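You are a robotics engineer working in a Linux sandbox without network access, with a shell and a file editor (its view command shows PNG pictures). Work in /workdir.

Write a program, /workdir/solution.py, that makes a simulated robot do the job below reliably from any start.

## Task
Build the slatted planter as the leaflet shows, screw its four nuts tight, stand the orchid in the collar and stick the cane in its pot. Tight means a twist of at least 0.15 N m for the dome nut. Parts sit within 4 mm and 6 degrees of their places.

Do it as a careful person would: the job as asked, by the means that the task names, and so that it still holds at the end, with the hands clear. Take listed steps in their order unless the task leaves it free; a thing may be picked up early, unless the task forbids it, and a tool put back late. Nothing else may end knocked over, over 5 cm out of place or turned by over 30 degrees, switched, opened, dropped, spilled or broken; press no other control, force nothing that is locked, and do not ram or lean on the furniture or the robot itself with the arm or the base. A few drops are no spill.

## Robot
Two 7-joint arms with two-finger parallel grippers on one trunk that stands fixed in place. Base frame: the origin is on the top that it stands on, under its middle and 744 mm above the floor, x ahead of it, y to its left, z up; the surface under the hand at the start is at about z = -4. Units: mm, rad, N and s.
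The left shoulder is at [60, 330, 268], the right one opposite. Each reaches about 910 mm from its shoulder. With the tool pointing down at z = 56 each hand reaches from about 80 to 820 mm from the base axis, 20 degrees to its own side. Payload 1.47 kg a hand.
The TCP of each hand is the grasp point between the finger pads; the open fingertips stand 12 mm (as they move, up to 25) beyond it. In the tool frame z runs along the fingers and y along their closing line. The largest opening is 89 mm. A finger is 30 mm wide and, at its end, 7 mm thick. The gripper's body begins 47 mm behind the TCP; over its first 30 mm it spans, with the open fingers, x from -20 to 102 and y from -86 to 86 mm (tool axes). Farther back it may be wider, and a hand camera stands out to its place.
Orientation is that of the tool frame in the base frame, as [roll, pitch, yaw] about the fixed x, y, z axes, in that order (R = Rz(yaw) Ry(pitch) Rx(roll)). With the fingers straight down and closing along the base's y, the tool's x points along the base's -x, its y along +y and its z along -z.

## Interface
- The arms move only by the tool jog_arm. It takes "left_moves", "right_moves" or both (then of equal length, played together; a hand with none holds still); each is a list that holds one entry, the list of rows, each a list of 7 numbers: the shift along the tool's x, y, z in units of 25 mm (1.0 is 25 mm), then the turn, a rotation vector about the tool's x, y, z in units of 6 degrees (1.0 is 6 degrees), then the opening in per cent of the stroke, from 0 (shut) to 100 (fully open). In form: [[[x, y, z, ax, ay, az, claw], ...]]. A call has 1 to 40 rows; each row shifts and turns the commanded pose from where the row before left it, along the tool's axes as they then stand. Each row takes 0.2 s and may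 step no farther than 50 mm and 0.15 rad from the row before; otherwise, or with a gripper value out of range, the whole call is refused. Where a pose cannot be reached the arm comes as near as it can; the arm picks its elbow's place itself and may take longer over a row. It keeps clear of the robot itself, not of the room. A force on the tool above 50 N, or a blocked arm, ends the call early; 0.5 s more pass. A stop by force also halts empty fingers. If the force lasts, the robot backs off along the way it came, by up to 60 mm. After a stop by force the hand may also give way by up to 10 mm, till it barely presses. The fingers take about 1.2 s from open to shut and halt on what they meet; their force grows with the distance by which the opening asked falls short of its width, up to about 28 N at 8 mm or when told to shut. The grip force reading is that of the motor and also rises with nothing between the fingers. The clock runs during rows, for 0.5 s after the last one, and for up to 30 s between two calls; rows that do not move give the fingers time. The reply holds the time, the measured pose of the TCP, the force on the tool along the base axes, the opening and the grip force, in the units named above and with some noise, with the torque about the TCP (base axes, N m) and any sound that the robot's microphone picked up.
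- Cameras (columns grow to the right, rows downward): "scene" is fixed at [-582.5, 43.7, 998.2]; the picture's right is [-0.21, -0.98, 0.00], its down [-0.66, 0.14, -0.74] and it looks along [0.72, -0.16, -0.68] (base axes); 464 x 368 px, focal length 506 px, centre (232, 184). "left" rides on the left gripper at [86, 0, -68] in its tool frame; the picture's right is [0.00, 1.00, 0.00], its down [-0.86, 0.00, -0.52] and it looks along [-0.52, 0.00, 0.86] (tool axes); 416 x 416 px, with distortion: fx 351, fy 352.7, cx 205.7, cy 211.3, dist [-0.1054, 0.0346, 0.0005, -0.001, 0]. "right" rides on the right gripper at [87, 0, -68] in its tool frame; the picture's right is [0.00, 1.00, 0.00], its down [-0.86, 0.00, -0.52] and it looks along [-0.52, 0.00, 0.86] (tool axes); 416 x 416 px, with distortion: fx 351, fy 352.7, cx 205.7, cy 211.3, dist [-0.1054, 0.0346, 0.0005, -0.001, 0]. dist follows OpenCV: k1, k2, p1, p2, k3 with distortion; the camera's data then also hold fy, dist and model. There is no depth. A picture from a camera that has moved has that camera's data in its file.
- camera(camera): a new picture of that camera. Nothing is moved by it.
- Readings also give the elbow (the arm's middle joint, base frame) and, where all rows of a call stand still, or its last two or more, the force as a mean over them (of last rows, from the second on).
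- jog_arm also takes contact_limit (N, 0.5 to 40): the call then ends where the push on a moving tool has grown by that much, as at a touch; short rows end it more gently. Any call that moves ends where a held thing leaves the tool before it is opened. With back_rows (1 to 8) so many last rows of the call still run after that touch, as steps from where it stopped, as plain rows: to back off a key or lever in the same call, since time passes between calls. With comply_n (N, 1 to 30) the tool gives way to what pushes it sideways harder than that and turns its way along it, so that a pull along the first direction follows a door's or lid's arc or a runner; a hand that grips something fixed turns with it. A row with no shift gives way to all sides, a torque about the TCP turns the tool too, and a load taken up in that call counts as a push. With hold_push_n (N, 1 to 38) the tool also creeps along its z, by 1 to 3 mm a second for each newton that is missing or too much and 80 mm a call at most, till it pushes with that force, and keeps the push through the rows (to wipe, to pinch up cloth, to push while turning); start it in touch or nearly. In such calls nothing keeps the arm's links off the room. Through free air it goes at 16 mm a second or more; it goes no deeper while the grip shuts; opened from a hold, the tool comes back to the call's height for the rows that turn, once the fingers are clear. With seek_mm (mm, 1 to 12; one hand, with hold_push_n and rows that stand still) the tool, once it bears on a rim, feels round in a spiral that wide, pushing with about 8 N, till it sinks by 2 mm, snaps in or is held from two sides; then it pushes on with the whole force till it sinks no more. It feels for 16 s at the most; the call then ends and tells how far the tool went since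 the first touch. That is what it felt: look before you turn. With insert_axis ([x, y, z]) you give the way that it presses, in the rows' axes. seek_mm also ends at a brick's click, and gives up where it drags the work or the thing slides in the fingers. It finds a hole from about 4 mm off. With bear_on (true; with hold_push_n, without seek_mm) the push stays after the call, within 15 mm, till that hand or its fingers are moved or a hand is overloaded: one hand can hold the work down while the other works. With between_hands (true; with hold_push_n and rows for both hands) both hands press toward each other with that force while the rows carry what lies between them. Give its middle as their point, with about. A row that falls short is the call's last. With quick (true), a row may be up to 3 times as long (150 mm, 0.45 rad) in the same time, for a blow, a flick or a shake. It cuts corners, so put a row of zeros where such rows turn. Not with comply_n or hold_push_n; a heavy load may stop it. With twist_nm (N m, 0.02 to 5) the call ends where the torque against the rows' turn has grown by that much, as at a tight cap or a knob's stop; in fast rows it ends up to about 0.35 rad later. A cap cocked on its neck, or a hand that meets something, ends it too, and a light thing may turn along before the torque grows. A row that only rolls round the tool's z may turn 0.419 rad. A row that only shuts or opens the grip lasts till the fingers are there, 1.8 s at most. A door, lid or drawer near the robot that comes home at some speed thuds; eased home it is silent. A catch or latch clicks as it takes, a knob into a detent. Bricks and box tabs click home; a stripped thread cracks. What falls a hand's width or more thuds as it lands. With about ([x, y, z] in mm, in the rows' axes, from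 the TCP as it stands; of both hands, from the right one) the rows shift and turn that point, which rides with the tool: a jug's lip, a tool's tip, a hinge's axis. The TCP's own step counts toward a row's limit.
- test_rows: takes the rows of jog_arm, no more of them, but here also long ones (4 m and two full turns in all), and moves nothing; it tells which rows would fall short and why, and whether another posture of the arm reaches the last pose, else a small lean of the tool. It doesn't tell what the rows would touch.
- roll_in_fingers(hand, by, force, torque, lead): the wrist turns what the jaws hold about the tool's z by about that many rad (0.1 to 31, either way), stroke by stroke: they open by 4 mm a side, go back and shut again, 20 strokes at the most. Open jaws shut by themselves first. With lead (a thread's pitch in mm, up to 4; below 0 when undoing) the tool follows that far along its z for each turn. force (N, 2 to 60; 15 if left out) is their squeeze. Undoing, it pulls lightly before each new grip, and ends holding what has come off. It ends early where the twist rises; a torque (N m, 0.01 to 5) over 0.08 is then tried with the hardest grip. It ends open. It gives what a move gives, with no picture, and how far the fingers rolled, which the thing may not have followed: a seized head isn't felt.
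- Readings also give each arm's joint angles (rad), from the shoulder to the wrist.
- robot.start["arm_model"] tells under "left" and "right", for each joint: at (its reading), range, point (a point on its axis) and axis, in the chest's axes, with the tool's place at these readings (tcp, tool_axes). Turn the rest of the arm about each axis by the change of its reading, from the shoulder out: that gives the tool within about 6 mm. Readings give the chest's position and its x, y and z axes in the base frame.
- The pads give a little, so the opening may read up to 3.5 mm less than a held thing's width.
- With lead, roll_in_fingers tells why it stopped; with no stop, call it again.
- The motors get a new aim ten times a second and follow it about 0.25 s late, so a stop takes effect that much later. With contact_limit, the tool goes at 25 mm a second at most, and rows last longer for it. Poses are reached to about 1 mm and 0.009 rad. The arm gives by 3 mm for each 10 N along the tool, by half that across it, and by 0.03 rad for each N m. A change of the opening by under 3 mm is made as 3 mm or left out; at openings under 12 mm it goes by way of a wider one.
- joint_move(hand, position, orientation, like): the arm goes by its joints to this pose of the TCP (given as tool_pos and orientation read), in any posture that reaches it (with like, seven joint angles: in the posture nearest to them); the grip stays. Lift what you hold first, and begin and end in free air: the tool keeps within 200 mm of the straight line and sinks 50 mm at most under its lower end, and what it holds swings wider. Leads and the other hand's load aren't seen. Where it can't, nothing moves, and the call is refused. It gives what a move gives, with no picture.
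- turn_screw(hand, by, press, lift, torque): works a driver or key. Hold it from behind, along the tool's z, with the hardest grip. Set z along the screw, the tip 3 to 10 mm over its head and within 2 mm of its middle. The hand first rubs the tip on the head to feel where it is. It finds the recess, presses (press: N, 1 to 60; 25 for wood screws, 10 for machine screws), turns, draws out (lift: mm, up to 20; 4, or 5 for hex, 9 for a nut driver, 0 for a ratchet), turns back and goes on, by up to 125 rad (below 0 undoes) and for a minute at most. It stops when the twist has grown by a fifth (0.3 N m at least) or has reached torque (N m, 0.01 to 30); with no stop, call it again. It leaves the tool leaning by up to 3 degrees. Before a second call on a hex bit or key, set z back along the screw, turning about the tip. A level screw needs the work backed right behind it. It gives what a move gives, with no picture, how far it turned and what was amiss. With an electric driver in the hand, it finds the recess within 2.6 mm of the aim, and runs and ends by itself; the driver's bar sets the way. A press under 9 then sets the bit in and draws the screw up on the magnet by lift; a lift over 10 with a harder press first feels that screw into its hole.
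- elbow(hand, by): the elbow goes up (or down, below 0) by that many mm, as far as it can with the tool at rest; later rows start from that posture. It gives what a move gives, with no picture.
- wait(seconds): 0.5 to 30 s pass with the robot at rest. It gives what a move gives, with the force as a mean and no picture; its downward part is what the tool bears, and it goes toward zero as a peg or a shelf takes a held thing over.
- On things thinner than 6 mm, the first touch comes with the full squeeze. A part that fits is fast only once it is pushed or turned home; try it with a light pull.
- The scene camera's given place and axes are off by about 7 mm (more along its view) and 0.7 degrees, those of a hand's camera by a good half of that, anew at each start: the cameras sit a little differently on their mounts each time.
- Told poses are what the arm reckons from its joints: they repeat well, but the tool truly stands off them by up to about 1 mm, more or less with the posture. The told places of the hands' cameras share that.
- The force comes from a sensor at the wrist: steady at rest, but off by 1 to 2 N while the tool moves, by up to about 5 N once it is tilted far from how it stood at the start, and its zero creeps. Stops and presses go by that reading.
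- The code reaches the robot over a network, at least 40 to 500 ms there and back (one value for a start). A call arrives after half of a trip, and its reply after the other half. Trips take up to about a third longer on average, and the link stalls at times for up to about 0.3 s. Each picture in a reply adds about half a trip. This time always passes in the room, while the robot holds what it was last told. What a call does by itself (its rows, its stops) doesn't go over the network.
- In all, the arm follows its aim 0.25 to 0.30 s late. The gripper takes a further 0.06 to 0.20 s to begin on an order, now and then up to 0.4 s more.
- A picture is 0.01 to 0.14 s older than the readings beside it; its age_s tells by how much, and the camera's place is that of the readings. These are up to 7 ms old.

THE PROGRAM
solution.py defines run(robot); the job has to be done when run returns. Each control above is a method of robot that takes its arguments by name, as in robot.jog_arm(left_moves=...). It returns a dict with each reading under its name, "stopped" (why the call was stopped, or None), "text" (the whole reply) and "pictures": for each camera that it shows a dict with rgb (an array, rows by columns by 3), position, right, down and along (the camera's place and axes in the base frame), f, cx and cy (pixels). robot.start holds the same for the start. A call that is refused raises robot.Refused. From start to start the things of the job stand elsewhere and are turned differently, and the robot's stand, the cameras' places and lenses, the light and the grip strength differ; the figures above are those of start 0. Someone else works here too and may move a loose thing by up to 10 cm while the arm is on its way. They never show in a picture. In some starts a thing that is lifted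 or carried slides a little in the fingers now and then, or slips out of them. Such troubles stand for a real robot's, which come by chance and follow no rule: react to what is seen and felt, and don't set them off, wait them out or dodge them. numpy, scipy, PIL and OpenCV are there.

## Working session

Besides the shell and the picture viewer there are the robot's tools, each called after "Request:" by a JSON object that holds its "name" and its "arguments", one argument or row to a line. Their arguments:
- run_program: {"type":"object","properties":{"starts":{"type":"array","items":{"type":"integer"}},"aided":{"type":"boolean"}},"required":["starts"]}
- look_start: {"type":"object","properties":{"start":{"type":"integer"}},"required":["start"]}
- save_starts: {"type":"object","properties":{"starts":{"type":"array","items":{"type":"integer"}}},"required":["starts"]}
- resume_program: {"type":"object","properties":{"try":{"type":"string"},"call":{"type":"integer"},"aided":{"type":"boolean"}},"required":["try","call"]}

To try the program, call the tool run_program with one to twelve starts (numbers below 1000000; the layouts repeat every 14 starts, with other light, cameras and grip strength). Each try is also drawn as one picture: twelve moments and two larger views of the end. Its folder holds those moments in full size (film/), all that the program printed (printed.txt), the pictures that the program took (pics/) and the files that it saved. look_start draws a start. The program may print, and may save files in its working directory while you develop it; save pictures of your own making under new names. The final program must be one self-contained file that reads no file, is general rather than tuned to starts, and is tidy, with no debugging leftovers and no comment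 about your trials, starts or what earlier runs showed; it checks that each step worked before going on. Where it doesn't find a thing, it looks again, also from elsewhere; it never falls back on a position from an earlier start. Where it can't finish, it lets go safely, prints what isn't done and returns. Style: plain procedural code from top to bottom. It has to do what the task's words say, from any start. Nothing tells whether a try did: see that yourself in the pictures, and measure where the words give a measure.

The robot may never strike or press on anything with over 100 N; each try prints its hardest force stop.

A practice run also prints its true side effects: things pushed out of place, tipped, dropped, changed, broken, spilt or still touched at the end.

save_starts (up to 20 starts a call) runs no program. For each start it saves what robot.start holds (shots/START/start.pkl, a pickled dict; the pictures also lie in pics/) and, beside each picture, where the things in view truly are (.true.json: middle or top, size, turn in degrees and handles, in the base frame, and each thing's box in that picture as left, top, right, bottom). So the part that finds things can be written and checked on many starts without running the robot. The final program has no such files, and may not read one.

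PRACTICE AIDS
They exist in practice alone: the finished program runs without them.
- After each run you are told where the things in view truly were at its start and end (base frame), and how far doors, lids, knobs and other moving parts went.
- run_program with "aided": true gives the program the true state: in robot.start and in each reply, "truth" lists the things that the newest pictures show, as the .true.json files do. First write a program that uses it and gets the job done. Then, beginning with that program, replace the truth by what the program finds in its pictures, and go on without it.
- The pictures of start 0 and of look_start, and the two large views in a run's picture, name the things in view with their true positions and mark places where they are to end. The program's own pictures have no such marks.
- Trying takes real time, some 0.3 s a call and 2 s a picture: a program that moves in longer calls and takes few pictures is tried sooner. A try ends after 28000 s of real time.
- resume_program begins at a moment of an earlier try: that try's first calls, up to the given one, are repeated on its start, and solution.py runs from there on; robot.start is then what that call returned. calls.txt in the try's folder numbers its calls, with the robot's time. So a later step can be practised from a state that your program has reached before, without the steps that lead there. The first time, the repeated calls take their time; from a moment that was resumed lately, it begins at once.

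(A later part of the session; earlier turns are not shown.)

```bash
cd /workdir && cat src/p3_fitting.py src/p4_moving.py
```

```text
# ---------------------------------------------------------------- measuring things by their edges

# Round parts (x, y, lower z and radius, upper z and radius) and the rims of holes (x, y, z, radius).
DRUMS = {
    "frame": [(x, y, DECK_TOP, 2.8, ROD_TIP, 2.8) for x, y in RODS] + [(0, 0, DECK_TOP, 27.5, COLLAR_TOP, 27.5)],
    "nut": [(0, 0, 0, 11.2, 10, 11.2)],
    "orchid": [(0, 0, 0, 22, 78, 25), (0, 0, 82, 27.5, 98, 27.5)],
    "cane": [(0, 0, 0, 3.1, 115, 3.1), (0, 0, 116, 6.8, 130, 6.8)],
}
DOME_MIDDLE, DOME_RADII = np.array([0, 0, 10.0]), np.array([10.5, 10.5, 8.0])
RIMS = {
    "slat": [(x, 0, SLAT_HEIGHT, 3.75) for x in (-ROD_OFFSET, ROD_OFFSET)],
    "orchid": [(0, 0, 98, 24.2)],
}


def outline(kind, eye):
    """Short pieces (start, end) of the edges that a thing shows to an eye, in the thing's frame."""
    def pieces(points):
        return np.stack([points[:-1], points[1:]], 1)

    def line(start, end):
        return pieces(np.linspace(start, end, int(norm(end - start) / 6) + 3))

    def circle(x, y, z, radius, angles):
        return (x, y, z) + radius * np.column_stack([np.cos(angles), np.sin(angles), 0 * angles])

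    edges = [pieces(circle(*rim, np.linspace(0, 2 * np.pi, 25))) for rim in RIMS.get(kind, [])]
    for solid, k in product(SOLIDS[kind] if kind != "orchid" else [], (X, Y, Z)):
        middle, half = solid[:3], solid[3:6]
        for signs in product((-1, 1), repeat=2):
            side = np.insert(signs, k, 0)
            if not solid[6] and np.sum(side * (eye - middle) > half) == 1:
                along = np.eye(3)[k] * (half - 1)
                edges.append(line(middle + side * half - along, middle + side * half + along))
    for x, y, low, low_radius, high, high_radius in DRUMS.get(kind, []):
        radius_at_eye = low_radius + (high_radius - low_radius) * (eye[Z] - low) / (high - low)
        facing = np.arctan2(eye[Y] - y, eye[X] - x)
        seen = np.arccos(min(1, radius_at_eye / np.hypot(eye[X] - x, eye[Y] - y)))
        for z, radius, end_seen in ((low, low_radius, eye[Z] < low), (high, high_radius, eye[Z] > high)):
            angles = np.linspace(seen, 2 * np.pi * end_seen - seen, int(5 * np.sqrt(radius)))
            edges += [pieces(circle(x, y, z, radius, facing + angles))] if end_seen or seen > 0.3 else []
        sides = facing + np.array([-seen, seen] if seen > 0.3 else [])
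        edges += map(line, circle(x, y, low, low_radius, sides), circle(x, y, high, high_radius, sides))
    if kind == "nut":
        toward = (eye - DOME_MIDDLE) / DOME_RADII
        axes = spin(Z, heading(toward))[:3, :3] @ turn(Y, np.arccos(toward[Z] / norm(toward)))
        rim = circle(0, 0, 1 / norm(toward), 1, np.linspace(0, 2 * np.pi, 60)) @ axes.T
        edges.append(pieces(DOME_MIDDLE + DOME_RADII * rim[rim[:, Z] > 0.1]))
    return np.vstack([np.empty((0, 2, 3)), *edges])


def visible_outline(view, thing, others):
    """The pieces of the outline of a thing and its parts that neither these nor the other things hide."""
    eye = camera_pose(view)[:3, 3]
    edges = np.vstack([apply(part["pose"], outline(part["kind"], apply(inv(part["pose"]), eye)))
                       for part in members([thing])])
    points = edges.mean(1)[:, None]
    rays = points + (eye - points) / norm(eye - points, axis=2, keepdims=True) * np.arange(1, 12, 0.3)[:, None] ** 2
    balls = np.dstack([rays, 0 * rays[..., 0]])
    return apply(inv(thing["pose"]), edges[(gap(balls, [thing], 0.0) > -0.4) & (gap(balls, others, 1.1) > 1)])


def edge_pixels(view, local_edges):
    """Middles and normals in the picture of edge pieces that are given in the camera's frame."""
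    ends = to_pixels(view, local_edges)
    along = ends[..., 1, :] - ends[..., 0, :]
    return ends.mean(-2), along[..., ::-1] * (1, -1) / (norm(along, axis=-1, keepdims=True) + 1e-9)


def match_edges(view, thing, others, span):
    """For each piece of a thing's outline, the strongest edge in the picture within some pixels of it."""
    edges = visible_outline(view, thing, others)
    pixels, normals = edge_pixels(view, apply(inv(camera_pose(view)) @ thing["pose"], edges))
    offsets = np.arange(-span - 1, span + 1.01, 0.25)
    across = pixels[:, None] + offsets[:, None] * normals[:, None]
    profile = sum(sample(view.contrast, across + aside * normals[:, None, ::-1] * (1, -1), cv2.INTER_CUBIC)
                  for aside in (-1.2, 0, 1.2)) / 3
    slope = norm(profile[:, 4:] - profile[:, :-4], axis=2)
    before, here, after, offsets = slope[:, :-2], slope[:, 1:-1], slope[:, 2:], offsets[3:-3]
    strength = here * (here >= np.maximum(before, after)) * np.exp(-((offsets / span) ** 2))
    exact = offsets + np.clip((before - after) / (before - 2 * here + after - 1e-9), -1, 1) / 8
    offset = np.take_along_axis(exact, strength.argmax(1)[:, None], 1)
    keep = sample(view.free, across, cv2.INTER_NEAREST).all(1)
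    return SimpleNamespace(view=view, points=edges.mean(1)[keep], pixels=(pixels + offset * normals)[keep],
                           normals=normals[keep], weights=ramp(strength.max(1), 0.05, 0.4)[keep])


def misfit(match, pose, mount_step=np.zeros(6)):
    camera = match.view.told @ step_pose(match.view.mount + mount_step)
    return ((to_pixels(match.view, apply(inv(camera) @ pose, match.points)) - match.pixels) * match.normals).sum(1)


def adjust(matches, pose, spread, tolerance, step=np.zeros(12)):
    """The steps of a thing's pose and of the camera's mount, twelve numbers, that best explain matched edges."""
    def errors(trial):
        return np.concatenate([m.weights * misfit(m, pose @ step_pose(trial[:6]), trial[6:]) for m in matches])

    for _ in range(4):
        error = errors(step)
        slopes = np.column_stack([(errors(step + nudge * 1e-3) - error) * 1e3 for nudge in np.diag(spread)])
        weighted = slopes.T / (1 + (error / tolerance) ** 2)
        step = step - spread * np.linalg.solve(weighted @ slopes + np.eye(12), weighted @ error + step / spread)
    return step


def fit(view, thing, spread, others=()):
    """The pose at which a thing's outline lies on the picture's edges, and the share of it that then does.

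    The spread tells how far the thing may be from its pose: along its axes in mm and about them in degrees.
    """
    spread = np.r_[spread[:3], np.radians(spread[3:]), np.zeros(6)] + 1e-6
    edges = visible_outline(view, thing, others)
    if len(edges) < 12:
        return thing["pose"], 0.0
    steps = np.random.default_rng(0).normal(size=(3000, 12)) * spread * np.linspace(0, 1.4, 3000)[:, None] ** 0.5
    axes = Rotation.from_rotvec(steps[:, 3:6]).as_matrix()
    trials = np.einsum("nij,ekj->neki", axes, edges[::len(edges) // 150 + 1]) + steps[:, None, None, :3]
    pixels, normals = edge_pixels(view, apply(inv(camera_pose(view)) @ thing["pose"], trials))
    down, right = np.gradient(cv2.GaussianBlur(view.contrast, (0, 0), 2), axis=(0, 1))
    slope = norm(sample(right, pixels) * normals[..., :1] + sample(down, pixels) * normals[..., 1:], axis=2)
    step = steps[np.argmax((sample(view.free, pixels) * slope / (slope + 0.25)).sum(1))]
    for span in (6, 4, 2.5, 2):
        match = match_edges(view, dict(thing, pose=thing["pose"] @ step_pose(step[:6])), others, span)
        step = adjust([match], thing["pose"], spread, span / 4, step)
    pose = thing["pose"] @ step_pose(step[:6])
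    return pose, np.sum(match.weights * (abs(misfit(match, pose)) < 1.2)) / max(len(match.weights), len(edges) / 3)


# ---------------------------------------------------------------- moving

def tool_pose(job, hand):
    axes = Rotation.from_euler("xyz", job.reading[hand + "_orientation"]).as_matrix()
    return make_pose(job.reading[hand + "_tool_pos"], axes)


def joints(job, hand):
    return np.array(job.reading[hand + "_joint angles"])


def opening(job, hand):
    return job.reading[hand + "_width"]


def look(job, hand):
    picture = job.robot.camera(camera=hand)["pictures"][hand]
    balls = np.vstack([arm_balls(each, joints(job, each), hand_balls(opening(job, each))) for each in HANDS])
    return make_view(picture, hand, job.mount[hand], balls)


def jog(job, hand, step, count, **options):
    """Shifts and turns the tool by a step, in so many rows. Returns why it stopped short, if it did."""
    goal = job.aim[hand] @ step_pose(step)
    rows = [[*step[:3] / count / 25 @ step_pose(step * row / count)[:3, :3], *np.degrees(step[3:]) / count / 6,
             job.claw[hand]] for row in range(count)]
    for first in range(0, count, 40):
        job.reading = job.robot.jog_arm(**{hand + "_moves": [np.array(rows[first:first + 40]).tolist()]}, **options)
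        if job.reading["stopped"]:
            break
    arrived = not job.reading["stopped"] and norm(step_between(tool_pose(job, hand), goal)[:3]) < 5
    job.aim[hand] = goal if arrived else tool_pose(job, hand)
    return None if arrived else job.reading["stopped"] or "the arm fell short"


def glide(job, hand, goal, pace=25.0, **options):
    """Moves the tool straight to a pose, by so many mm a row. Returns why it stopped short, if it did."""
    step = step_between(job.aim[hand], goal)
    return jog(job, hand, step, int(max(norm(step[:3]) / pace, norm(step[3:]) / 0.1)) + 1, **options)


def must_glide(job, hand, goal, pace=25.0, **options):
    stopped = glide(job, hand, goal, pace, **options)
    if stopped:
        raise RuntimeError(stopped)


def set_fingers(job, hand, width):
    """Drives the fingers toward an opening and returns the one that they come to."""
    claw = 100 * min(width / STROKE, 1)
    if claw != job.claw[hand]:
        job.claw[hand] = claw
        job.reading = job.robot.jog_arm(**{hand + "_moves": [[[0, 0, 0, 0, 0, 0, claw]] * 2]})
    return opening(job, hand)


def obstacles(job, without=None):
    fixed = [{"kind": "table", "pose": shift(z=job.table)}, {"kind": "trunk", "pose": shift()}]
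    return [thing for thing in fixed + job.things if thing is not without]


def arm_thing(hand, posture, tool_balls):
    return {"kind": "arm", "balls": arm_balls(hand, posture, tool_balls) + (0, 0, 0, SELF_MARGIN)}


def other_arm(job, hand):
    return arm_thing(OTHER[hand], joints(job, OTHER[hand]), carried_balls(job, OTHER[hand]))


def arm_gap(hand, many_joints, tool_balls, things):
    """For each posture, the least room between the arm and the things or its own shoulder."""
    balls = arm_balls(hand, many_joints, tool_balls)
    foot, shoulder, _, forearm = np.cumsum([len(link) for link in LINK_BALLS[:4]])
    own = [gap(arm[forearm:], [{"kind": "arm", "balls": arm[:shoulder] + (0, 0, 0, SELF_MARGIN)}]) for arm in balls]
    return np.minimum(gap(balls[:, foot:], things), own)


def best_posture(hand, pose, things, near=None):
    """The cost and the joint angles of the easiest posture for a pose that leaves the arm's links room."""
    options = postures(hand, pose)
    if near is not None:
        options = options[abs(options - near).max(1) < 0.9]
    cramped = ramp(np.minimum(options - JOINT_LOW, JOINT_HIGH - options), 0.35, 0.0)
    cost = options**2 @ (0.03, 0, 0.4, 0, 0.15, 0, 0.02) + 2 * (cramped**2).sum(1)
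    if near is not None:
        cost += ((options - near) ** 2).sum(1)
    easiest = np.argsort(cost)[:40]
    if not len(easiest):
        return np.inf, None
    room = arm_gap(hand, options[easiest], np.empty((0, 4)), things)
    cost = np.where(room > 8, cost[easiest] + 3 * ramp(room, 50, 0) ** 2, np.inf)
    return cost.min(), options[easiest[cost.argmin()]]


def carried_balls(job, hand):
    balls = hand_balls(opening(job, hand))
    if job.hold and job.hold.hand == hand:
        balls = np.vstack([balls, moved(inv(job.hold.grasp), LOAD_BALLS[job.hold.thing["kind"]])])
    return balls


def posture_pose(hand, posture):
    return make_pose(*link_frames(hand, posture)[-1])


def waypoints(hand, pose, like):
    """Postures like a given one, with the tool backed off from a pose, raised, drawn into easy reach or swung aside."""
    outward = pose[:2, 3] - SHOULDER[hand][:2]
    poses = [pose @ shift(z=-back) for back in (50, 110, 180)]
    poses += [shift(*share * outward * (430 / norm(outward) - 1), height - pose[Z, 3]) @ pose
              for height in (200, 280, 360, 440) for share in (0, 0.5, 1) if height > min(pose[Z, 3], 400)]
    for options in filter(len, (postures(hand, each) for each in poses)):
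        nearest = options[norm(options - like, axis=1).argmin()]
        yield from (nearest + swing * np.eye(7)[0] for swing in (0, -0.6, 0.6) if abs(nearest[0] + swing) < 3)


def plan_route(hand, start, goal, balls, things, margin, upward=None):
    """Postures that lead an arm to a goal posture with a margin round all things, if any do.

    A direction of the tool may have to stay upward.
    """
    ends = np.array([start, goal])
    room_at_ends = np.minimum(arm_gap(hand, ends, balls, things) - 2, margin)

    def clear(first, second):
        path = np.linspace(first, second, int(abs(second - first) @ LEVERS / min(20, 2 * margin)) + 2)
        if upward is not None and (link_frames(hand, path)[-1][1] @ upward)[:, Z].min() < 0.9:
            return False
        needed = np.minimum(max(margin, 12), (room_at_ends + abs(path[:, None] - ends) @ LEVERS / 25).min(1))
        return all(np.all(arm_gap(hand, path[::skip], balls, things) > needed[::skip]) for skip in (6, 1))

    if clear(start, goal):
        return [goal]
    first, middle, last = (posture_pose(hand, posture) for posture in (start, ends.mean(0), goal))
    halfway = make_pose(middle[:3, 3], (first @ step_pose(step_between(first, last) / 2))[:3, :3])
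    about_turn = make_pose(middle[:3, 3], (spin(Z, 180) @ halfway)[:3, :3])
    seeds = [(first, start), (last, goal), (halfway, ends.mean(0)), (about_turn, ends.mean(0))]
    stops = np.vstack([ends, *(stop for pose, like in seeds for stop in waypoints(hand, pose, like))])
    if margin < 20:
        scattered = ends[:, None] + np.random.default_rng(0).normal(size=(2, 60, 7)) * 60 / LEVERS
        stops = np.vstack([stops, *np.clip(scattered, JOINT_LOW + 0.1, JOINT_HIGH - 0.1)])
    lengths = norm((stops[:, None] - stops) * LEVERS, axis=2) + 80
    cramped = 2 + np.flatnonzero(arm_gap(hand, stops, balls, things)[2:] < max(room_at_ends.min(), 10))
    lengths[cramped], passable = np.inf, set()
    for _ in range(400):
        distances, before = dijkstra(lengths, indices=0, return_predecessors=True)
        if distances[1] == np.inf:
            break
        route = [1]
        while route[0]:
            route.insert(0, before[route[0]])
        for leg in zip(route, route[1:]):
            if leg not in passable and not clear(*stops[list(leg)]):
                lengths[leg] = np.inf
                break
            passable.add(leg)
        else:
            return list(stops[route[1:]])
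    return []


def swing(job, hand, goal, splits=4):
    """Turns the joints to a posture. The move is halved where the tool would stray or the robot refuses it."""
    start, pose = joints(job, hand), posture_pose(hand, goal)
    places = link_frames(hand, np.linspace(start, goal, 9))[-1][0]
    bulge = norm(places - np.linspace(places[0], places[-1], 9), axis=1).max()
    if not splits or (bulge < 150 and places[:, Z].min() > places[[0, -1], Z].min() - 35):
        angles = Rotation.from_matrix(pose[:3, :3]).as_euler("xyz")
        try:
            job.reading = job.robot.joint_move(hand=hand, position=pose[:3, 3].tolist(), orientation=angles.tolist(),
                                               like=goal.tolist())
        except job.robot.Refused:
            if not splits:
                raise
        else:
            job.aim[hand] = tool_pose(job, hand) if job.reading["stopped"] else pose
            job.parked.discard(hand)
            if job.reading["stopped"]:
                raise RuntimeError(job.reading["stopped"])
            return
    for posture in ((start + goal) / 2, goal):
        swing(job, hand, posture, splits - 1)


def travel(job, hand, goal):
    """Takes the arm to a posture and tells True, if there is a clear way. A carried plant stays upright."""
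    with_plant = job.hold and job.hold.hand == hand and job.hold.thing["kind"] == "orchid"
    upward, around = job.hold.grasp[Z, :3] if with_plant else None, [*obstacles(job), other_arm(job, hand)]
    for margin in (30, 12, 4):
        route = plan_route(hand, joints(job, hand), goal, carried_balls(job, hand), around, margin, upward)
        for stop in route:
            swing(job, hand, stop)
        if route:
            return True
    return False


def free_posture(job, hand, pose):
    """The cost and the joint angles of a posture in free air."""
    things = [*obstacles(job), other_arm(job, hand)]
    cost, posture = best_posture(hand, pose, things)
    clear = cost < np.inf and arm_gap(hand, posture[None], carried_balls(job, hand), things)[0] > 15
    return (cost, posture) if clear else (np.inf, None)


def park(job, hand):
    """Swings an arm up and as far out of the other's way as the room lets it."""
    if hand not in job.parked:
        options = []
        for outward, reach in product(range(-15, 76, 15), (330, 420)):
            pose = shift(*SHOULDER[hand][:2], 430) @ spin(Z, -MIRROR[hand] * outward) @ shift(reach) @ spin(X, 180)
            cost, posture = free_posture(job, hand, pose)
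            if cost < np.inf:
                options.append((cost - outward / 100, posture))
        options.sort(key=lambda option: option[0])
        if any(travel(job, hand, posture) for _, posture in options[:3]):
            job.parked.add(hand)
```

```bash
cd /workdir && cat src/p5_survey.py
```

```text
# ---------------------------------------------------------------- looking round

# For each kind: how many there are, the cell size of the maps in which they are sought, and a sure sighting's score.
STOCK = {"leaflet": (1, 8, 0.4), "frame": (1, 4, 0.42), "holder": (1, 4, 0.53), "orchid": (1, 4, 0.45),
         "slat": (10, 3, 0.5), "nut": (4, 3, 0.46)}
STATIONS = [(350, 0), (350, -450), (350, 450), (700, -250), (700, 250), (50, -650), (50, 650), (550, -750), (550, 750),
            (900, 0), (100, 0), (200, -900), (200, 900)]
# How far a thing on the table may be from where it was sighted.
ON_TABLE = {"frame": (4, 4, 1, 0.1, 0.1, 2), "holder": (3, 3, 1, 0.1, 0.1, 3), "orchid": (4, 4, 1, 0.1, 0.1, 0),
            "slat": (2.5, 2.5, 1, 0.1, 0.1, 2), "nut": (2.5, 2.5, 1, 0.1, 0.1, 0)}


def of_kind(job, kind):
    return [thing for thing in job.things if thing["kind"] == kind]


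def missing(job, kind):
    return STOCK[kind][0] - len(of_kind(job, kind)) - len(fitted(job, kind))


def screens(job, without=None):
    """The things that may hide others."""
    return [thing for thing in obstacles(job, without) if thing["kind"] != "table"]


def views_from(job, hand, poses):
    """Takes a picture from each of these tool poses that the arm can get to."""
    for pose in poses:
        cost, posture = free_posture(job, hand, pose)
        try:
            arrived = cost < np.inf and travel(job, hand, posture)
        except job.robot.Refused:
            continue
        if arrived:
            yield look(job, hand)


def sweep(job, hand, place):
    """Views all round a place, taken by turning the wrist above it."""
    outward = heading(place[:2] - SHOULDER[hand][:2])
    way = MIRROR[hand] * np.copysign(1, joints(job, hand)[6])
    return list(views_from(job, hand, [shift(*place[:2], 430) @ spin(Z, outward + way * degrees) @ DOWN
                                       for degrees in range(30, 360, 60)]))


def viewpoints(job, hand, point, distance, count, leans=(-12, 12, 36, 60, 75)):
    """Easy tool poses from which the camera faces a point, each as unlike the ones before as can be."""
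    stand_off = shift(0.517 * distance - 86, 0, 68 - 0.856 * distance)
    poses = [shift(*point) @ spin(Z, degrees) @ spin(Y, lean) @ DOWN @ stand_off
             for degrees in range(0, 360, 30) for lean in leans]
    poses = [pose for pose in poses if pose[X, 3] > 0]
    costs = np.array([free_posture(job, hand, pose)[0] + tilt(pose @ DOWN) / 60 for pose in poses])
    novelty = np.full(len(poses), 2.0)
    for _ in range(min(count, np.sum(costs < np.inf))):
        best = np.argmax(novelty - 0.5 * costs)
        costs[best] = np.inf
        novelty = np.minimum(novelty, [norm(step_between(pose, poses[best])[3:]) for pose in poses])
        yield poses[best]


def is_pale(job, views, slat):
    top = apply(slat["pose"], np.linspace((-45, 0, 0), (45, 0, 0), 19)[None])[..., :2]
    masks = [view.free for view in views]
    pale, dark = (level_map(job, views, masks, stuff, top, SLAT_HEIGHT).mean() for stuff in ("pale", "dark"))
    return bool(pale > dark)


def sharpen(views, thing, spread):
    """Corrects a thing's pose by its edges in all views that show it well."""
    fits = [fit(view, thing, spread) for view in views]
    steps = [step_between(thing["pose"], pose) for pose, share in fits if share > 0.7]
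    if steps:
        thing["pose"] = thing["pose"] @ step_pose(np.median(steps, 0) * (1, 1, 0, 0, 0, 1))


def adopt(job, views, thing):
    """Adds a sighted thing to the known ones, with what belongs to it."""
    if thing["kind"] == "leaflet":
        thing["parts"] = [("sheet", spin(Y, 30))]
        sharpen(views, thing, (6, 10, 2, 0.1, 0.1, 1.5))
        job.things.append(find_wall(job, views, thing))
    elif thing["kind"] == "frame":
        job.frame, thing["parts"] = thing, job.built
    elif thing["kind"] == "holder" and not of_kind(job, "cane"):
        job.things.append({"kind": "cane", "pose": shift(*apply(thing["pose"], (0, 0, 3)))})
    elif thing["kind"] == "orchid":
        turn_orchid(job, views, thing, screens(job), 180)
    elif thing["kind"] == "slat":
        thing["pale"] = is_pale(job, views, thing)
    job.things.append(thing)


def add_sighted(job, views, kinds):
    """Adopts the missing things of these kinds that the views surely show. Returns the places of doubtful ones."""
    doubtful = []
    for kind in kinds:
        _, cell, sure = STOCK[kind]
        wanted = missing(job, kind)
        if wanted > 0 and views:
            for thing in sightings(job, views, kind, np.array([250, 0]), 950, cell, screens(job))[:wanted]:
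                if thing["score"] > sure:
                    adopt(job, views, thing)
                else:
                    doubtful.append(thing["pose"][:2, 3])
    return doubtful


def views_of(job, place):
    """Two views of a place on the table, from high enough to clear whatever may stand there."""
    for hand in sorted(HANDS, key=lambda each: abs(norm(place - SHOULDER[each][:2]) - 500)):
        park(job, OTHER[hand])
        set_fingers(job, hand, STROKE)
        views = list(views_from(job, hand, viewpoints(job, hand, (*place, job.table), 480, 2, (-12, 12))))
        if views:
            return views
    return []


def search(job, kinds, views):
    """Looks at doubtful sightings, and at one station after another, till nothing of these kinds is missing."""
    visited = []
    while True:
        places = [place for place in [*add_sighted(job, views, kinds), *np.array(STATIONS)]
                  if all(norm(place - other) > 120 for other in visited)]
        if not places or not any(missing(job, kind) > 0 for kind in kinds):
            return
        visited.append(places[0])
        views += views_of(job, places[0])


def take_stock(job, first):
    """Finds all loose parts anew, beginning at a place."""
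    views, places = [], [first, *(thing["pose"][:2, 3] for thing in job.things if thing["kind"] in ON_TABLE)]
    while places:
        views += views_of(job, places[0])
        places = [place for place in places if norm(place - places[0]) > 180]
    kept = {"wall", "leaflet", "frame"}
    for thing in [job.frame, *of_kind(job, "orchid")]:
        if any(locate(job, view, thing) for view in views if shows(view, thing)):
            kept.add(thing["kind"])
    job.things = [thing for thing in job.things if thing["kind"] in kept]
    search(job, STOCK, views)


def calibrate(job, hand):
    """Finds how the camera truly sits on a hand, and the table's height, from unlike views of the frame."""
    park(job, OTHER[hand])
    frame, matches = job.frame, []
    others = screens(job, frame)
    for view in views_from(job, hand, list(viewpoints(job, hand, apply(frame["pose"], (0, 0, 40)), 300, 7))):
        for seen in sightings(job, [view], "frame", frame["pose"][:2, 3], 130, 3, [])[:1]:
            for spread in ((3, 3, 5, 0.5, 0.5, 1.5), (1, 1, 2, 0.5, 0.5, 0.5)):
                seen["pose"], share = fit(view, seen, spread, others)
            if seen["pose"][:3, X] @ frame["pose"][:3, X] < 0:
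                seen["pose"] = seen["pose"] @ spin(Z, 180)
            if share > 0.6:
                matches.append(match_edges(view, seen, others, 2))
                frame["pose"] = seen["pose"]
    if len(matches) < 3:
        raise RuntimeError(f"the {hand} camera did not see the frame well")
    step = np.zeros(12)
    for tolerance in (20, 2, 0.5):
        step = adjust(matches, frame["pose"], np.repeat((10, 0.02, 5, 0.01), 3), tolerance, step)
    pose = frame["pose"] @ step_pose(step[:6])
    if max(np.median(abs(misfit(match, pose, step[6:]))) for match in matches) > 1:
        raise RuntimeError("the views of the frame do not agree")
    job.mount[hand] += step[6:]
    job.table = pose[Z, 3]
    frame["pose"] = upright(pose)


def survey(job):
    """Finds the room and the parts, and calibrates both hands' cameras."""
    job.things, views = [], []
    for hand in HANDS:
        set_fingers(job, hand, STROKE)
        glide(job, hand, shift(z=430 - job.aim[hand][Z, 3]) @ job.aim[hand])
    for hand in sorted(HANDS, key=lambda each: abs(job.aim[each][Y, 3])):
        own = sweep(job, hand, np.minimum(job.aim[hand][:2, 3], (470 if views else 400, np.inf)))
        patch = np.dstack([make_grid((300, 0), 150, 6) * (1, 2.2), np.zeros((51, 51))])
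        colours = [sample(view.colour, project(view, patch))[sample(view.free, project(view, patch)) > 0] for view in own]
        if not sum(map(len, colours)):
            park(job, hand)
            raise RuntimeError(f"the {hand} camera did not see the table")
        job.table_colour[hand] = np.median(np.vstack(colours), 0)
        views += own
        job.things = []
        add_sighted(job, views, ["leaflet"])
    search(job, ["leaflet", "frame", "holder", "orchid"], views)
    if missing(job, "frame"):
        raise RuntimeError("the frame was not found")
    for hand in sorted(HANDS, key=lambda each: -norm(job.frame["pose"][:3, 3] - SHOULDER[each])):
        calibrate(job, hand)
    job.things = [job.frame]
    search(job, STOCK, views)


def guesses(job, view, thing, others):
    """Poses at which a view may show a thing: where it was, near there, and as far off as it may have been moved."""
    yield thing["pose"]
    for reach in (25, 130):
        for seen in sightings(job, [view], thing["kind"], thing["pose"][:2, 3], reach, 2.5, others)[:3]:
            if thing["kind"] == "nut":
                seen["pose"][:3, :3] = thing["pose"][:3, :3]
            yield seen["pose"] @ spin(Z, 180 * (seen["pose"][:3, X] @ thing["pose"][:3, X] < 0))


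def best_fit(view, thing, trials, others):
    """The best fit for some trials, each a pose and a spread. They are only made till one is beyond doubt."""
    best = None, -1.0
    for guess, spread in trials:
        pose, share = fit(view, dict(thing, pose=guess), spread, others)
        if share > best[1] + 0.03:
            best = pose, share
        if share > (0.9 if thing["kind"] == "slat" else 0.7):
            break
    return best


def locate(job, view, thing):
    """Measures a thing on the table anew, also if it has been moved. Tells whether the view shows it."""
    kind = thing["kind"]
    if kind == "cane":
        return any(locate_cane(job, view, thing, holder) for holder in of_kind(job, "holder"))
    others = [other for other in screens(job, thing) if other["kind"] != "cane"]
    trials = ((guess, ON_TABLE[kind]) for guess in guesses(job, view, thing, others))
    pose, share = best_fit(view, thing, trials, others)
    if share < 0.6:
        return False
    thing["pose"] = upright(pose)
    if kind == "orchid":
        turn_orchid(job, [view], thing, others, 24)
    return True


def locate_cane(job, view, cane, holder):
    """Measures the holder, and then how the cane leans in it."""
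    if not locate(job, view, holder):
        return False
    plumb = {"kind": "cane", "pose": shift(*apply(holder["pose"], (0, 0, 3)))}
    cane["pose"], share = fit(view, plumb, (0.7, 0.7, 0.5, 3, 3, 0), screens(job, cane))
    return share > 0.55


def views_round(job, hand, thing):
    """Views of a thing: from where the hand is, and then, as long as more are wanted, from other sides."""
    yield look(job, hand)
    yield from views_from(job, hand, viewpoints(job, hand, apply(thing["pose"], BOUNDS[thing["kind"]][0]), 380, 3))


def relocate(job, hand, thing):
    if not any(locate(job, view, thing) for view in views_round(job, hand, thing)):
        raise RuntimeError(f"the {thing['kind']} is not where it was seen")
```

```bash
cd /workdir && cat src/p6_handling.py
```

```text
# ---------------------------------------------------------------- taking and bringing things

def pinch(point, degrees, lean, width, spare=7, cost=0.0, fits=True):
    """A way to hold a thing: the middle of the fingertips at a point of it, the tool turned and leaning.

    Some only serve to move the thing on the table, not to fit it.
    """
    grasp = spin(Z, degrees) @ shift(*point) @ spin(Y, lean) @ DOWN @ shift(z=-fingertip(width))
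    return SimpleNamespace(grasp=grasp, lean=lean, width=width, open=width + 2 * spare, cost=cost + abs(lean) / 25, fits=fits)


def low_pinch(offset, degrees, lean, width, **options):
    """A pinch whose lowest corner stays just over the table."""
    return pinch((offset, 0, 2.8 + 16 * np.sin(np.radians(abs(lean)))), degrees, lean, width, **options)


PINCHES = {
    "slat": [low_pinch(offset, degrees, lean, 18, cost=abs(offset - 9) / 20, fits=offset < 30)
             for offset in (9, 22, -8, 50) for degrees in (0, 180) for lean in (0, 15, 30, 45, -15)],
    "nut": [low_pinch(offset, degrees, lean, 22, fits=not lean)
            for offset, lean, step in ((0, 0, 30), (-11, 20, 30), (-10, 40, 30), (-8, 58, 15))
            for degrees in range(0, 360, step)],
    "orchid": [pinch((x, 0, z), degrees, lean, 55, 6) for x, z, degrees, lean in (
        (5.8, 90, 180, -20), (6.4, 93.6, 180, -40), (-6.4, 93.6, 0, 45), (-3.5, 74, 75, 60), (-3.5, 74, -75, 60))]
    + [pinch((-4, 0, z), degrees, lean, 47, 8, fits=False) for degrees in range(0, 360, 10) for z, lean in ((40, 65), (57, 85))],
    "cane": [pinch((offset, 0, 116), degrees, lean, 13.6, 8, cost=0.5 * (offset > 0), fits=lean < 40)
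             for degrees in range(0, 360, 30) for offset, lean in ((-7, 0), (-7, -20), (7, 0), (7, 30), (0, 60))],
}
# How far a held thing may be from where the fingers are thought to have it: as a rule, and after it has slid.
IN_HAND = {"slat": [(3, 1.2, 2, 0.3, 2, 0.7), (25, 1.2, 2, 0.3, 2, 0.7), (6, 1.2, 4, 0.3, 9, 0.7)],
           "nut": [(1.5, 1.5, 1, 1, 1, 0), (4, 1.5, 3, 4, 4, 0)],
           "orchid": [(2, 2, 1, 1, 1, 0), (6, 6, 3, 3, 3, 0)],
           "cane": [(3, 3, 1, 1.5, 1.5, 0), (9, 9, 3, 4.5, 4.5, 0)]}
BACK_OFF = 85
ASIDE = {hand: arm_thing(hand, SWUNG_OUT, np.empty((0, 4))) for hand in HANDS}


def crowding(balls, things):
    """The cost of coming near things; it is infinite where one would be touched."""
    gaps = np.array([gap(balls, [thing], 30.0) for thing in things])
    return np.inf if gaps.min() < 1 else 1.5 * np.sum(ramp(gaps, 30, 0) ** 3)


def stance(hand, pose, width, rise, things):
    """The cost of working at a tool pose, and the postures for standing back from it and for standing over it."""
    if not any(thing["kind"] == "arm" for thing in things):
        things = [*things, ASIDE[OTHER[hand]]]
    cost, posture = best_posture(hand, pose, things)
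    if cost < np.inf:
        fingers = hand_balls(width)
        cost += crowding(np.vstack([moved(pose @ shift(z=-back), fingers) for back in (0, 15, 35, 60, BACK_OFF)]), things)
        cost += 0 if arm_gap(hand, posture[None], fingers, [])[0] > 6 else np.inf
    if cost == np.inf:
        return np.inf, None, None
    back_cost, back = best_posture(hand, pose @ shift(z=-BACK_OFF), things, posture)
    over_cost, over = best_posture(hand, shift(z=rise) @ pose, things, posture)
    return cost + 0.2 * (back_cost + over_cost), back, over


def lift_for(thing):
    return 55 if thing["kind"] == "cane" else 45


def make_hold(thing, hand, way, **more):
    """A hand's hold on a thing. The grasp is the tool's pose in the thing's frame."""
    return SimpleNamespace(thing=thing, hand=hand, way=way, grasp=way.grasp, in_place=False, **more)


def ways_to_take(job, things):
    """Each hand and pinch with which one of these things can be taken up, the cheapest first."""
    ways = []
    for thing, hand in product(things, HANDS):
        around = obstacles(job, None if thing["kind"] == "orchid" else thing)
        for way in PINCHES[thing["kind"]]:
            pose = thing["pose"] @ way.grasp
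            cost, back, _ = stance(hand, pose, way.open, lift_for(thing), around)
            if cost < np.inf:
                failures = sum(each == hand and alike(pose, failed) for each, failed in job.failures)
                cost += way.cost + 0.2 * (hand in job.parked) + 1.5 * failures
                ways.append(make_hold(thing, hand, way, back=back, cost=cost))
    return sorted(ways, key=lambda hold: hold.cost)


def best_place(job, hold, places, rise, judged):
    """The cost of the easiest of these places for a held thing, that place, and the posture over it.

    The stances that have been judged are kept in a dict, as many pinches of a round thing lead to the same ones.
    """
    around, stances = obstacles(job, hold.thing), []
    for place in places:
        key = hold.hand, *np.round(place @ hold.grasp, 2).ravel()
        if key not in judged:
            judged[key] = stance(hold.hand, place @ hold.grasp, hold.way.open, rise, around)
        stances.append(judged[key])
    best = np.argmin([cost for cost, _, _ in stances])
    return stances[best][0], places[best], stances[best][2]


def best_hold(job, holds, places, rise, toll=lambda hold: 0):
    """The cost and the hold that is best for both taking up and setting down at one of these places."""
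    best, judged = (np.inf, None), {}
    for hold in holds:
        cost = hold.cost + toll(hold)
        if cost < best[0]:
            cost += best_place(job, hold, places, rise, judged)[0]
        if cost < best[0]:
            best = cost, hold
    return best


def free_spots(job, thing):
    """Poses on the table where a thing can stand with room around it, those in easy reach of both arms first."""
    around = screens(job, thing)
    spots = [shift(x, y, job.table) @ spin(Z, degrees) for x in range(200, 601, 40) for y in range(-400, 401, 40)
             for degrees in range(0, {"slat": 180, "orchid": 360}.get(thing["kind"], 1), 45)]
    room = gap(np.array([moved(spot, LOAD_BALLS[thing["kind"]]) for spot in spots]), around)
    awkward = [norm(spot[:2, 3] - (350, 0)) - 8 * space for spot, space in zip(spots, room)]
    return [spots[index] for index in np.argsort(awkward) if room[index] > 20]


def held_thing(job):
    return dict(job.hold.thing, pose=tool_pose(job, job.hold.hand) @ inv(job.hold.grasp))


def measure_hold(job):
    """Measures how the held thing lies in the fingers. Returns the view."""
    hold, thing = job.hold, held_thing(job)
    view = look(job, hold.hand)
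    trials = [(thing["pose"], spread) for spread in IN_HAND[thing["kind"]]]
    pose, share = best_fit(view, thing, trials, [job.frame])
    if share < 0.55 or not holds_on(job):
        raise RuntimeError(f"the {thing['kind']} does not show in the fingers")
    hold.grasp = inv(pose) @ tool_pose(job, hold.hand)
    return view


def close_on(job, hold, pose):
    """Brings the open fingers to a pose and shuts them. Tells whether they hold the thing; else they draw back."""
    hand, way = hold.hand, hold.way
    set_fingers(job, hand, way.open)
    must_glide(job, hand, pose @ shift(z=-BACK_OFF if hold.thing["kind"] == "orchid" else -30))
    if not glide(job, hand, pose, 3, contact_limit=5) and abs(set_fingers(job, hand, 0) - way.width) < 3.5:
        job.hold = hold
        return True
    set_fingers(job, hand, way.open)
    must_glide(job, hand, pose @ shift(z=-BACK_OFF), 15)
    return False


def take(job, hold):
    """Looks closely at a thing, takes it and lifts it. Tells False if that has to be planned anew."""
    hand, thing = hold.hand, hold.thing
    planned = thing["pose"] @ hold.grasp
    job.failures.append((hand, planned))
    park(job, OTHER[hand])
    set_fingers(job, hand, max(hold.way.open, 60))
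    if not travel(job, hand, hold.back):
        return False
    relocate(job, hand, thing)
    if not alike(thing["pose"] @ hold.grasp, planned):
        return False
    if not close_on(job, hold, thing["pose"] @ hold.grasp):
        relocate(job, hand, thing)
        return False
    hold.grasp = inv(thing["pose"]) @ tool_pose(job, hand)
    job.things = [other for other in job.things if other is not thing]
    must_glide(job, hand, shift(*lift_for(thing) * thing["pose"][:3, Z]) @ job.aim[hand], 8)
    measure_hold(job)
    return True


def holds_on(job):
    return opening(job, job.hold.hand) > 4


def let_go(job):
    """Opens the fingers and draws the hand back. Returns which hand it was."""
    hold, job.hold = job.hold, None
    set_fingers(job, hold.hand, hold.way.open)
    must_glide(job, hold.hand, job.aim[hold.hand] @ shift(z=-BACK_OFF), 15)
    return hold.hand


def bear_down(job, depth):
    """Lowers the held thing straight down, by some depth at the most, till it rests on something."""
    hand = job.hold.hand
    end = shift(z=-depth) @ job.aim[hand]
    if depth > 10:
        glide(job, hand, shift(z=8) @ end, 4, contact_limit=4)
    glide(job, hand, end, 1.2, contact_limit=3)


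def set_down(job, spots):
    """Stands the held thing at the easiest of these spots."""
    hold = job.hold
    cost, spot, over = best_place(job, hold, spots, 45, {})
    if cost == np.inf or not travel(job, hold.hand, over):
        raise RuntimeError(f"there is no room to set the {hold.thing['kind']} down")
    bear_down(job, 48)
    hold.thing["pose"] = spot
    job.things.append(hold.thing)
    let_go(job)


def move_aside(job, thing):
    """Moves a thing to a free spot, if a hand can take it. Tells whether one could."""
    for _ in range(3):
        spots = free_spots(job, thing)[:60:3]
        hold = best_hold(job, ways_to_take(job, [thing]), spots, 45)[1]
        if not hold:
            break
        if take(job, hold):
            set_down(job, spots)
            return True
    return False


def on_frame(job, places):
    return [job.frame["pose"] @ place for place in places]


def fetch(job, kind, places, rise, pale=None, hand_costs=None):
    """Takes a thing of a kind in such a way that the hand can bring it to one of some places on the frame.

    Where no hand can do both, the thing is first set down somewhere from where one can.
    """
    def toll(hold):
        return (hand_costs or {}).get(hold.hand, 0) if hold.way.fits else np.inf

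    for _ in range(8):
        wanted = [thing for thing in of_kind(job, kind) if thing.get("pale") == pale]
        holds = ways_to_take(job, wanted)
        if not holds:
            in_the_way = [other for other in job.things if other["kind"] in ("slat", "nut", "orchid")
                          and gap(moved(other["pose"], LOAD_BALLS[other["kind"]]), wanted) < 50]
            if any(move_aside(job, other) for other in in_the_way):
                continue
            raise RuntimeError(f"no {kind} is within reach")
        targets = on_frame(job, places)
        cost, hold = best_hold(job, holds, targets, rise, toll)
        halt = None
        if cost > 8:
            for spot in free_spots(job, holds[0].thing)[:45:3]:
                first, first_hold = best_hold(job, holds, [spot], 45)
                if first + 3 < cost:
                    onward = ways_to_take(job, [dict(first_hold.thing, pose=spot)])
                    second = best_hold(job, onward, targets, rise, toll)[0]
                    if first + second + 1 < cost:
                        cost, hold, halt = first + second + 1, first_hold, spot
        if not hold:
            raise RuntimeError(f"no hand can bring a {kind} to its place")
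        if take(job, hold):
            if halt is None:
                return
            set_down(job, [halt])
    raise RuntimeError(f"the {kind} could not be fetched")
```

```bash
cd /workdir && cat src/p7_job.py
```

```text
# ---------------------------------------------------------------- the steps of the job

# How high over the way in a thing is lined up, how far it is felt in, by what steps it is tried aside, and how far over
# its place it may come to rest.
WAY_IN = {"slat": (28, 13, 0.35, 2.5), "nut": (28, 1.7, 0.5, 6.8), "orchid": (105, 5, 1.0, 2.5), "cane": (125, 8, 1.0, 3.5)}
LOOSE_NUT = 4.5  # how high over its seat a nut rests before it is turned
PITCH = 1.0
TIGHT = 0.25
# The room that a hand takes up while it turns a nut, and the ring through which its camera swings.
TURNING_HAND = np.array([(0, 0, 0, 35), (0, 0, -55, 70), (0, 0, -115, 66), (0, 0, -175, 46), (92, 0, -84, 20)])
CAMERA_RING = np.array([(*apply(spin(Z, degrees), (92, 0, -84)), 22) for degrees in range(0, 360, 15)])


def line_up(job, place):
    """Measures the held thing and the frame in one picture. Returns the tool's pose with the thing at its place."""
    view = measure_hold(job)
    view.free = cv2.erode(unhidden(view, [held_thing(job)]), np.ones((5, 5)))
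    if not locate(job, view, job.frame):
        relocate(job, job.hold.hand, job.frame)
    return job.frame["pose"] @ place @ job.hold.grasp


def bring(job, places, rise):
    """Takes the held thing over the easiest of some places. Returns that place and the tool's pose at it."""
    hold = job.hold
    for _ in range(4):
        planned = make_hold(hold.thing, hold.hand, hold.way) if alike(hold.grasp, hold.way.grasp) else hold
        cost, target, over = best_place(job, planned, on_frame(job, places), rise, {})
        if cost == np.inf or not travel(job, hold.hand, over):
            break
        place = inv(job.frame["pose"]) @ target
        seat = line_up(job, place)
        if alike(job.aim[hold.hand], shift(z=rise) @ seat):
            return place, seat
    raise RuntimeError(f"the {hold.thing['kind']} cannot be brought to its place")


def height_over(job, seat):
    return tool_pose(job, job.hold.hand)[Z, 3] - seat[Z, 3]


def feel_in(job, seat, start, end, play):
    """Lowers the held thing from one height over its seat to another. Where it catches, it tries a little aside."""
    for attempt in range(7):
        aside = shift(*apply(spin(Z, 137.5 * attempt), (play * np.sqrt(attempt), 0, 0))) @ seat
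        stopped = (glide(job, job.hold.hand, shift(z=start) @ aside, 10)
                   or glide(job, job.hold.hand, shift(z=end) @ aside, 1.2, contact_limit=3))
        if not stopped or not holds_on(job):
            return not stopped
        start = height_over(job, seat) + 3
    return False


def put_in(job, places, mouth):
    """Lowers the held thing into one of some places on the frame, whose way in begins at a height over them.

    A thing that slips out of the fingers on its way down may have fallen into its place, which has to be confirmed.
    """
    hold, kind = job.hold, job.hold.thing["kind"]
    rise, entry, play, rest = WAY_IN[kind]
    place, seat = bring(job, places, mouth + rise)
    if rise > 50:
        must_glide(job, hold.hand, shift(z=mouth + rise) @ seat, 10)
        glide(job, hold.hand, shift(z=mouth + 20) @ seat, 10)
    for attempt in range(3):
        if holds_on(job) and (attempt or kind == "cane"):
            seat = line_up(job, place)
        if holds_on(job) and feel_in(job, seat, mouth + 4, max(mouth - entry, 3), play):
            bear_down(job, height_over(job, seat) + 2)
            hold.in_place = -2.5 < height_over(job, seat) < rest
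        if hold.in_place or not holds_on(job):
            job.built.append((kind, place))
            return
        must_glide(job, hold.hand, shift(z=mouth + 20 - height_over(job, seat)) @ job.aim[hold.hand], 5)
    raise RuntimeError(f"the {kind} does not go into its place")


def confirm(job, hand, height=0.0):
    """Checks by eye that the last part sits in its place, or at some height over it."""
    kind, place = job.built.pop()
    expected = dict(job.frame, parts=[*job.built, (kind, place @ shift(z=height))])
    for view in views_round(job, hand, job.frame):
        pose, share = fit(view, expected, ON_TABLE["frame"], screens(job, job.frame))
        if share > 0.55:
            job.frame["pose"] = upright(pose)
            part = {"kind": kind, "pose": job.frame["pose"] @ place @ shift(z=height)}
            pose, share = fit(view, part, (1, 1, 1, 1, 1, 0.3), [job.frame])
            offset = step_between(part["pose"], pose)
            if share > 0.6 and norm(offset[:3]) < 3.5 and norm(offset[3:]) < 0.09:
                job.built.append((kind, place @ shift(*offset[:2] * (kind == "orchid"))))
                return
    raise RuntimeError(f"the {kind} does not show in its place")


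def slat_place(layer, side):
    """The even layers are dark and lie across the deck's boards."""
    return spin(Z, 90 * (layer % 2 == 0)) @ shift(0, side * ROD_OFFSET, DECK_TOP + layer * SLAT_HEIGHT)


def make_room(job):
    """Moves the parts away that the fingers could not get at beside the finished planter."""
    finished = dict(job.frame, parts=[("slat", slat_place(layer, side)) for layer in range(5) for side in (-1, 1)])
    for thing in of_kind(job, "slat") + of_kind(job, "nut"):
        if gap(moved(thing["pose"], LOAD_BALLS[thing["kind"]]), [finished]) < 55:
            later = SimpleNamespace(**{**vars(job), "things": [*job.things, finished]})
            if not any(hold.cost < 6 for hold in ways_to_take(later, [thing])):
                move_aside(job, thing)


def lay_slat(job, layer, side):
    """Threads a slat over two rods."""
    if layer < 3 and side < 0:
        make_room(job)
    places = [slat_place(layer, side) @ spin(Z, degrees) for degrees in (0, 180)]
    mouth = ROD_TIP - places[0][Z, 3]
    fetch(job, "slat", places, mouth + WAY_IN["slat"][0], pale=layer % 2 == 1)
    put_in(job, places, mouth)
    confirm(job, let_go(job))


def best_press(job, hand, rod, other_joints):
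    """The cost, the tool's pose and the posture to start from, for pressing on the top slat across from a rod."""
    options, around = [], [*obstacles(job), arm_thing(OTHER[hand], other_joints, TURNING_HAND)]
    ring = arm_thing(OTHER[hand], other_joints, CAMERA_RING)
    for along, degrees, lean, roll in product((0, -rod[Y] / 2), range(-120, 121, 30), (25, 45, 65), (0, 90, 270)):
        spot = np.array([-rod[X], along, STACK_TOP + 6])
        pose = job.frame["pose"] @ shift(*spot) @ spin(Z, heading(spot[:2] - rod) + degrees) @ spin(Y, lean) @ DOWN
        pose = pose @ shift(7 if roll else 15) @ spin(Z, roll) @ shift(z=-fingertip(0))
        cost, back, over = stance(hand, pose, 0, 0, around)
        if cost < np.inf:
            room = arm_gap(hand, over[None], hand_balls(0), [ring])[0]
            cost += 2.5 * ramp(room, 14, 2) + ramp(room, 2, -30)
            options.append((cost + 0.5 * pose[:2, Z] @ (0, -MIRROR[hand]), pose, back))
    options.sort(key=lambda option: option[0])
    near = [thing for thing in around if thing["kind"] != "wall"]
    for cost, pose, back in options[:6]:
        if plan_route(hand, back, SWUNG_OUT, hand_balls(0), near, 20):
            return cost, pose, back
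    return np.inf, None, None


def hold_frame(job, hand, rod):
    """Presses the frame down with shut fingers, so that it does not turn with the nut."""
    cost, pose, back = best_press(job, hand, rod, joints(job, OTHER[hand]))
    set_fingers(job, hand, 0)
    if cost == np.inf or not travel(job, hand, back):
        raise RuntimeError("the frame cannot be held")
    must_glide(job, hand, pose, 10)
    free = job.reading[hand + "_ft_force"][Z]
    glide(job, hand, shift(z=-12) @ pose, 1.2, contact_limit=3)
    for _ in range(6):
        must_glide(job, hand, shift(z=-1.2) @ job.aim[hand])
        if job.reading[hand + "_ft_force"][Z] - free > 6:
            return
    raise RuntimeError("the fingers do not bear on the frame")


def free_turn(job, hand, way):
    """How many degrees the wrist can turn ahead (way 1) or back (way -1), in steps of one flat of a nut."""
    way *= MIRROR[hand]
    many = joints(job, hand) + np.outer(way * np.radians(np.arange(30, 330, 30)), np.eye(7)[6])
    room = arm_gap(hand, many, hand_balls(36), [*screens(job, job.frame), other_arm(job, hand)])
    return 30 * np.cumprod((way * many[:, 6] < 2.75) & (room > 2)).sum()


def twist(job, hand, degrees, pace, advance=0.0, **options):
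    """Turns the tool about its axis by so many degrees a row, while it advances. Tells whether a torque stopped it."""
    step = np.r_[0, 0, advance, 0, 0, np.radians(degrees)]
    return "torque" in (jog(job, hand, step, int(abs(degrees) / pace) + 1, **options) or "")


def screw_down(job, seat):
    """Turns the held nut down its rod, stroke by stroke, till it withstands a firm twist from a fresh grip."""
    hand, width = job.hold.hand, job.hold.way.open
    snug, turned = False, 0
    while turned < 12 * 360:
        ahead = free_turn(job, hand, 1)
        turned += max(ahead, 50)
        if snug and twist(job, hand, min(ahead, 60), 1.5, twist_nm=TIGHT):
            return
        advance = min(PITCH * ahead / 360, height_over(job, seat) + 1)
        snug = not snug and twist(job, hand, ahead, 20, advance, twist_nm=0.1)
        set_fingers(job, hand, width)
        twist(job, hand, -min(free_turn(job, hand, -1), 60 if snug else 360), 23)
        if set_fingers(job, hand, 0) < 15:
            break
    raise RuntimeError("the nut does not get tight")


def plan_turning(job, hand, rod, places):
    """The cost of turning a nut with one hand while the other holds the frame, and the nut's best place for it."""
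    way, options, tried = PINCHES["nut"][0], [(np.inf, places[0])], []
    stances = [stance(hand, target @ way.grasp, way.open, 0, obstacles(job)) for target in on_frame(job, places)]
    for (cost, _, posture), place in sorted(zip(stances, places), key=lambda option: option[0][0]):
        if cost < np.inf and all(abs(posture - other)[:6].max() > 0.3 for other in tried):
            tried.append(posture)
            options.append((cost + best_press(job, OTHER[hand], rod, posture)[0], place))
    return min(options, key=lambda option: option[0])


def grip_nut(job, hand, place):
    """Takes hold of a nut that already sits on its rod."""
    hold = make_hold({"kind": "nut"}, hand, PINCHES["nut"][0])
    cost, _, over = best_place(job, hold, on_frame(job, [place]), 50, {})
    park(job, OTHER[hand])
    set_fingers(job, hand, 60)
    if cost == np.inf or not travel(job, hand, over):
        raise RuntimeError("the nut is out of reach")
    relocate(job, hand, job.frame)
    job.built[-1], hold.in_place = ("nut", place), True
    if not close_on(job, hold, job.frame["pose"] @ place @ shift(z=LOOSE_NUT / 2) @ hold.grasp):
        confirm(job, hand, LOOSE_NUT / 2)
        raise RuntimeError("the fingers did not close on the nut")


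def fit_nut(job, rod):
    """Sets a nut on a rod and screws it tight, while the other hand holds the frame."""
    places = [shift(*rod, STACK_TOP) @ spin(Z, degrees) for degrees in range(0, 360, 30)]
    mouth, costs, best = ROD_TIP - STACK_TOP, {}, {}
    for hand in HANDS:
        costs[hand], best[hand] = plan_turning(job, hand, rod, places)
    if not any(apart(place, places[0]) < 1 for place in fitted(job, "nut")):
        fetch(job, "nut", places, mouth + WAY_IN["nut"][0], hand_costs=costs)
        put_in(job, [best[job.hold.hand] @ PINCHES["nut"][0].grasp @ inv(job.hold.way.grasp)], mouth)
        if not holds_on(job):
            confirm(job, let_go(job), LOOSE_NUT)
    if not job.hold:
        hand = min(HANDS, key=costs.get)
        grip_nut(job, hand, best[hand])
    helper = OTHER[job.hold.hand]
    hold_frame(job, helper, rod)
    screw_down(job, job.frame["pose"] @ job.built[-1][1] @ job.hold.grasp)
    hand = let_go(job)
    must_glide(job, helper, shift(z=10) @ job.aim[helper], 4)
    must_glide(job, helper, job.aim[helper] @ shift(z=-BACK_OFF), 15)
    confirm(job, hand)


def stand_orchid(job):
    """Stands the pot in the collar."""
    places = [shift(z=DECK_TOP) @ spin(Z, degrees) for degrees in (0, 180)]
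    fetch(job, "orchid", places, 115)
    put_in(job, places, COLLAR_TOP - DECK_TOP)
    confirm(job, let_go(job))


def stick_cane(job):
    """Sticks the cane into the hole in the middle of the pot."""
    places = [job.built[-1][1] @ shift(z=SOIL_TOP - HOLE_DEPTH) @ spin(Z, degrees) for degrees in range(0, 360, 30)]
    fetch(job, "cane", places, HOLE_DEPTH + 125)
    put_in(job, places, HOLE_DEPTH)
    confirm(job, let_go(job))


# ---------------------------------------------------------------- the whole job

def empty_hands(job):
    """Puts down what a hand still carries and draws both hands back from the work."""
    if job.hold and holds_on(job) and not job.hold.in_place:
        hand, thing = job.hold.hand, job.hold.thing
        for _ in range(6):
            if gap(moved(held_thing(job)["pose"], LOAD_BALLS[thing["kind"]]), obstacles(job)) < 12:
                must_glide(job, hand, shift(z=20) @ job.aim[hand], 5)
        set_down(job, [upright(thing["pose"])] + ([] if thing["kind"] == "cane" else free_spots(job, thing)[:60:3]))
    job.hold = None
    for hand in HANDS:
        if gap(moved(tool_pose(job, hand), carried_balls(job, hand)), obstacles(job)) < 12:
            if opening(job, hand) > 5:
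                set_fingers(job, hand, opening(job, hand) + 12 * (job.claw[hand] == 0))
            must_glide(job, hand, shift(z=6) @ job.aim[hand], 3)
            must_glide(job, hand, job.aim[hand] @ shift(z=-BACK_OFF), 8)


def recover(job):
    """After a mishap: frees the hands and finds the parts anew."""
    busy = min(HANDS, key=lambda hand: job.aim[hand][Z, 3])
    place = job.aim[busy][:2, 3]
    empty_hands(job)
    take_stock(job, place)


def begin(robot):
    job = SimpleNamespace(robot=robot, reading=robot.start, table=-4.0, table_colour={}, things=[], built=[],
                          frame=None, hold=None, parked=set(), failures=[],
                          mount={hand: np.zeros(6) for hand in HANDS}, claw=dict.fromkeys(HANDS, 100))
    job.aim = {hand: tool_pose(job, hand) for hand in HANDS}
    return job


def list_steps():
    steps = [("finding the parts", survey, ())]
    steps += [(f"a slat of layer {layer + 1}", lay_slat, (layer, side)) for layer in range(5) for side in (-1, 1)]
    steps += [("a nut", fit_nut, (rod,)) for rod in RODS]
    return steps + [("the orchid", stand_orchid, ()), ("the cane", stick_cane, ())]


def attempt(job, name, step, arguments):
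    """Tries a step a few times. Tells whether it worked."""
    for count in range(4):
        try:
            if count and name != "finding the parts":
                recover(job)
            step(job, *arguments)
            return True
        except (RuntimeError, job.robot.Refused) as trouble:
            print(f"Trouble with {name}: {trouble}")
    return False


def run(robot):
    job = begin(robot)
    steps = list_steps()
    while steps and attempt(job, *steps[0]):
        steps.pop(0)
    try:
        empty_hands(job)
        for hand in HANDS:
            park(job, hand)
    except (RuntimeError, robot.Refused) as trouble:
        print(f"Trouble with clearing the hands: {trouble}")
    print("Not done: " + ", ".join(name for name, _, _ in steps) if steps else "The planter is finished.")
```

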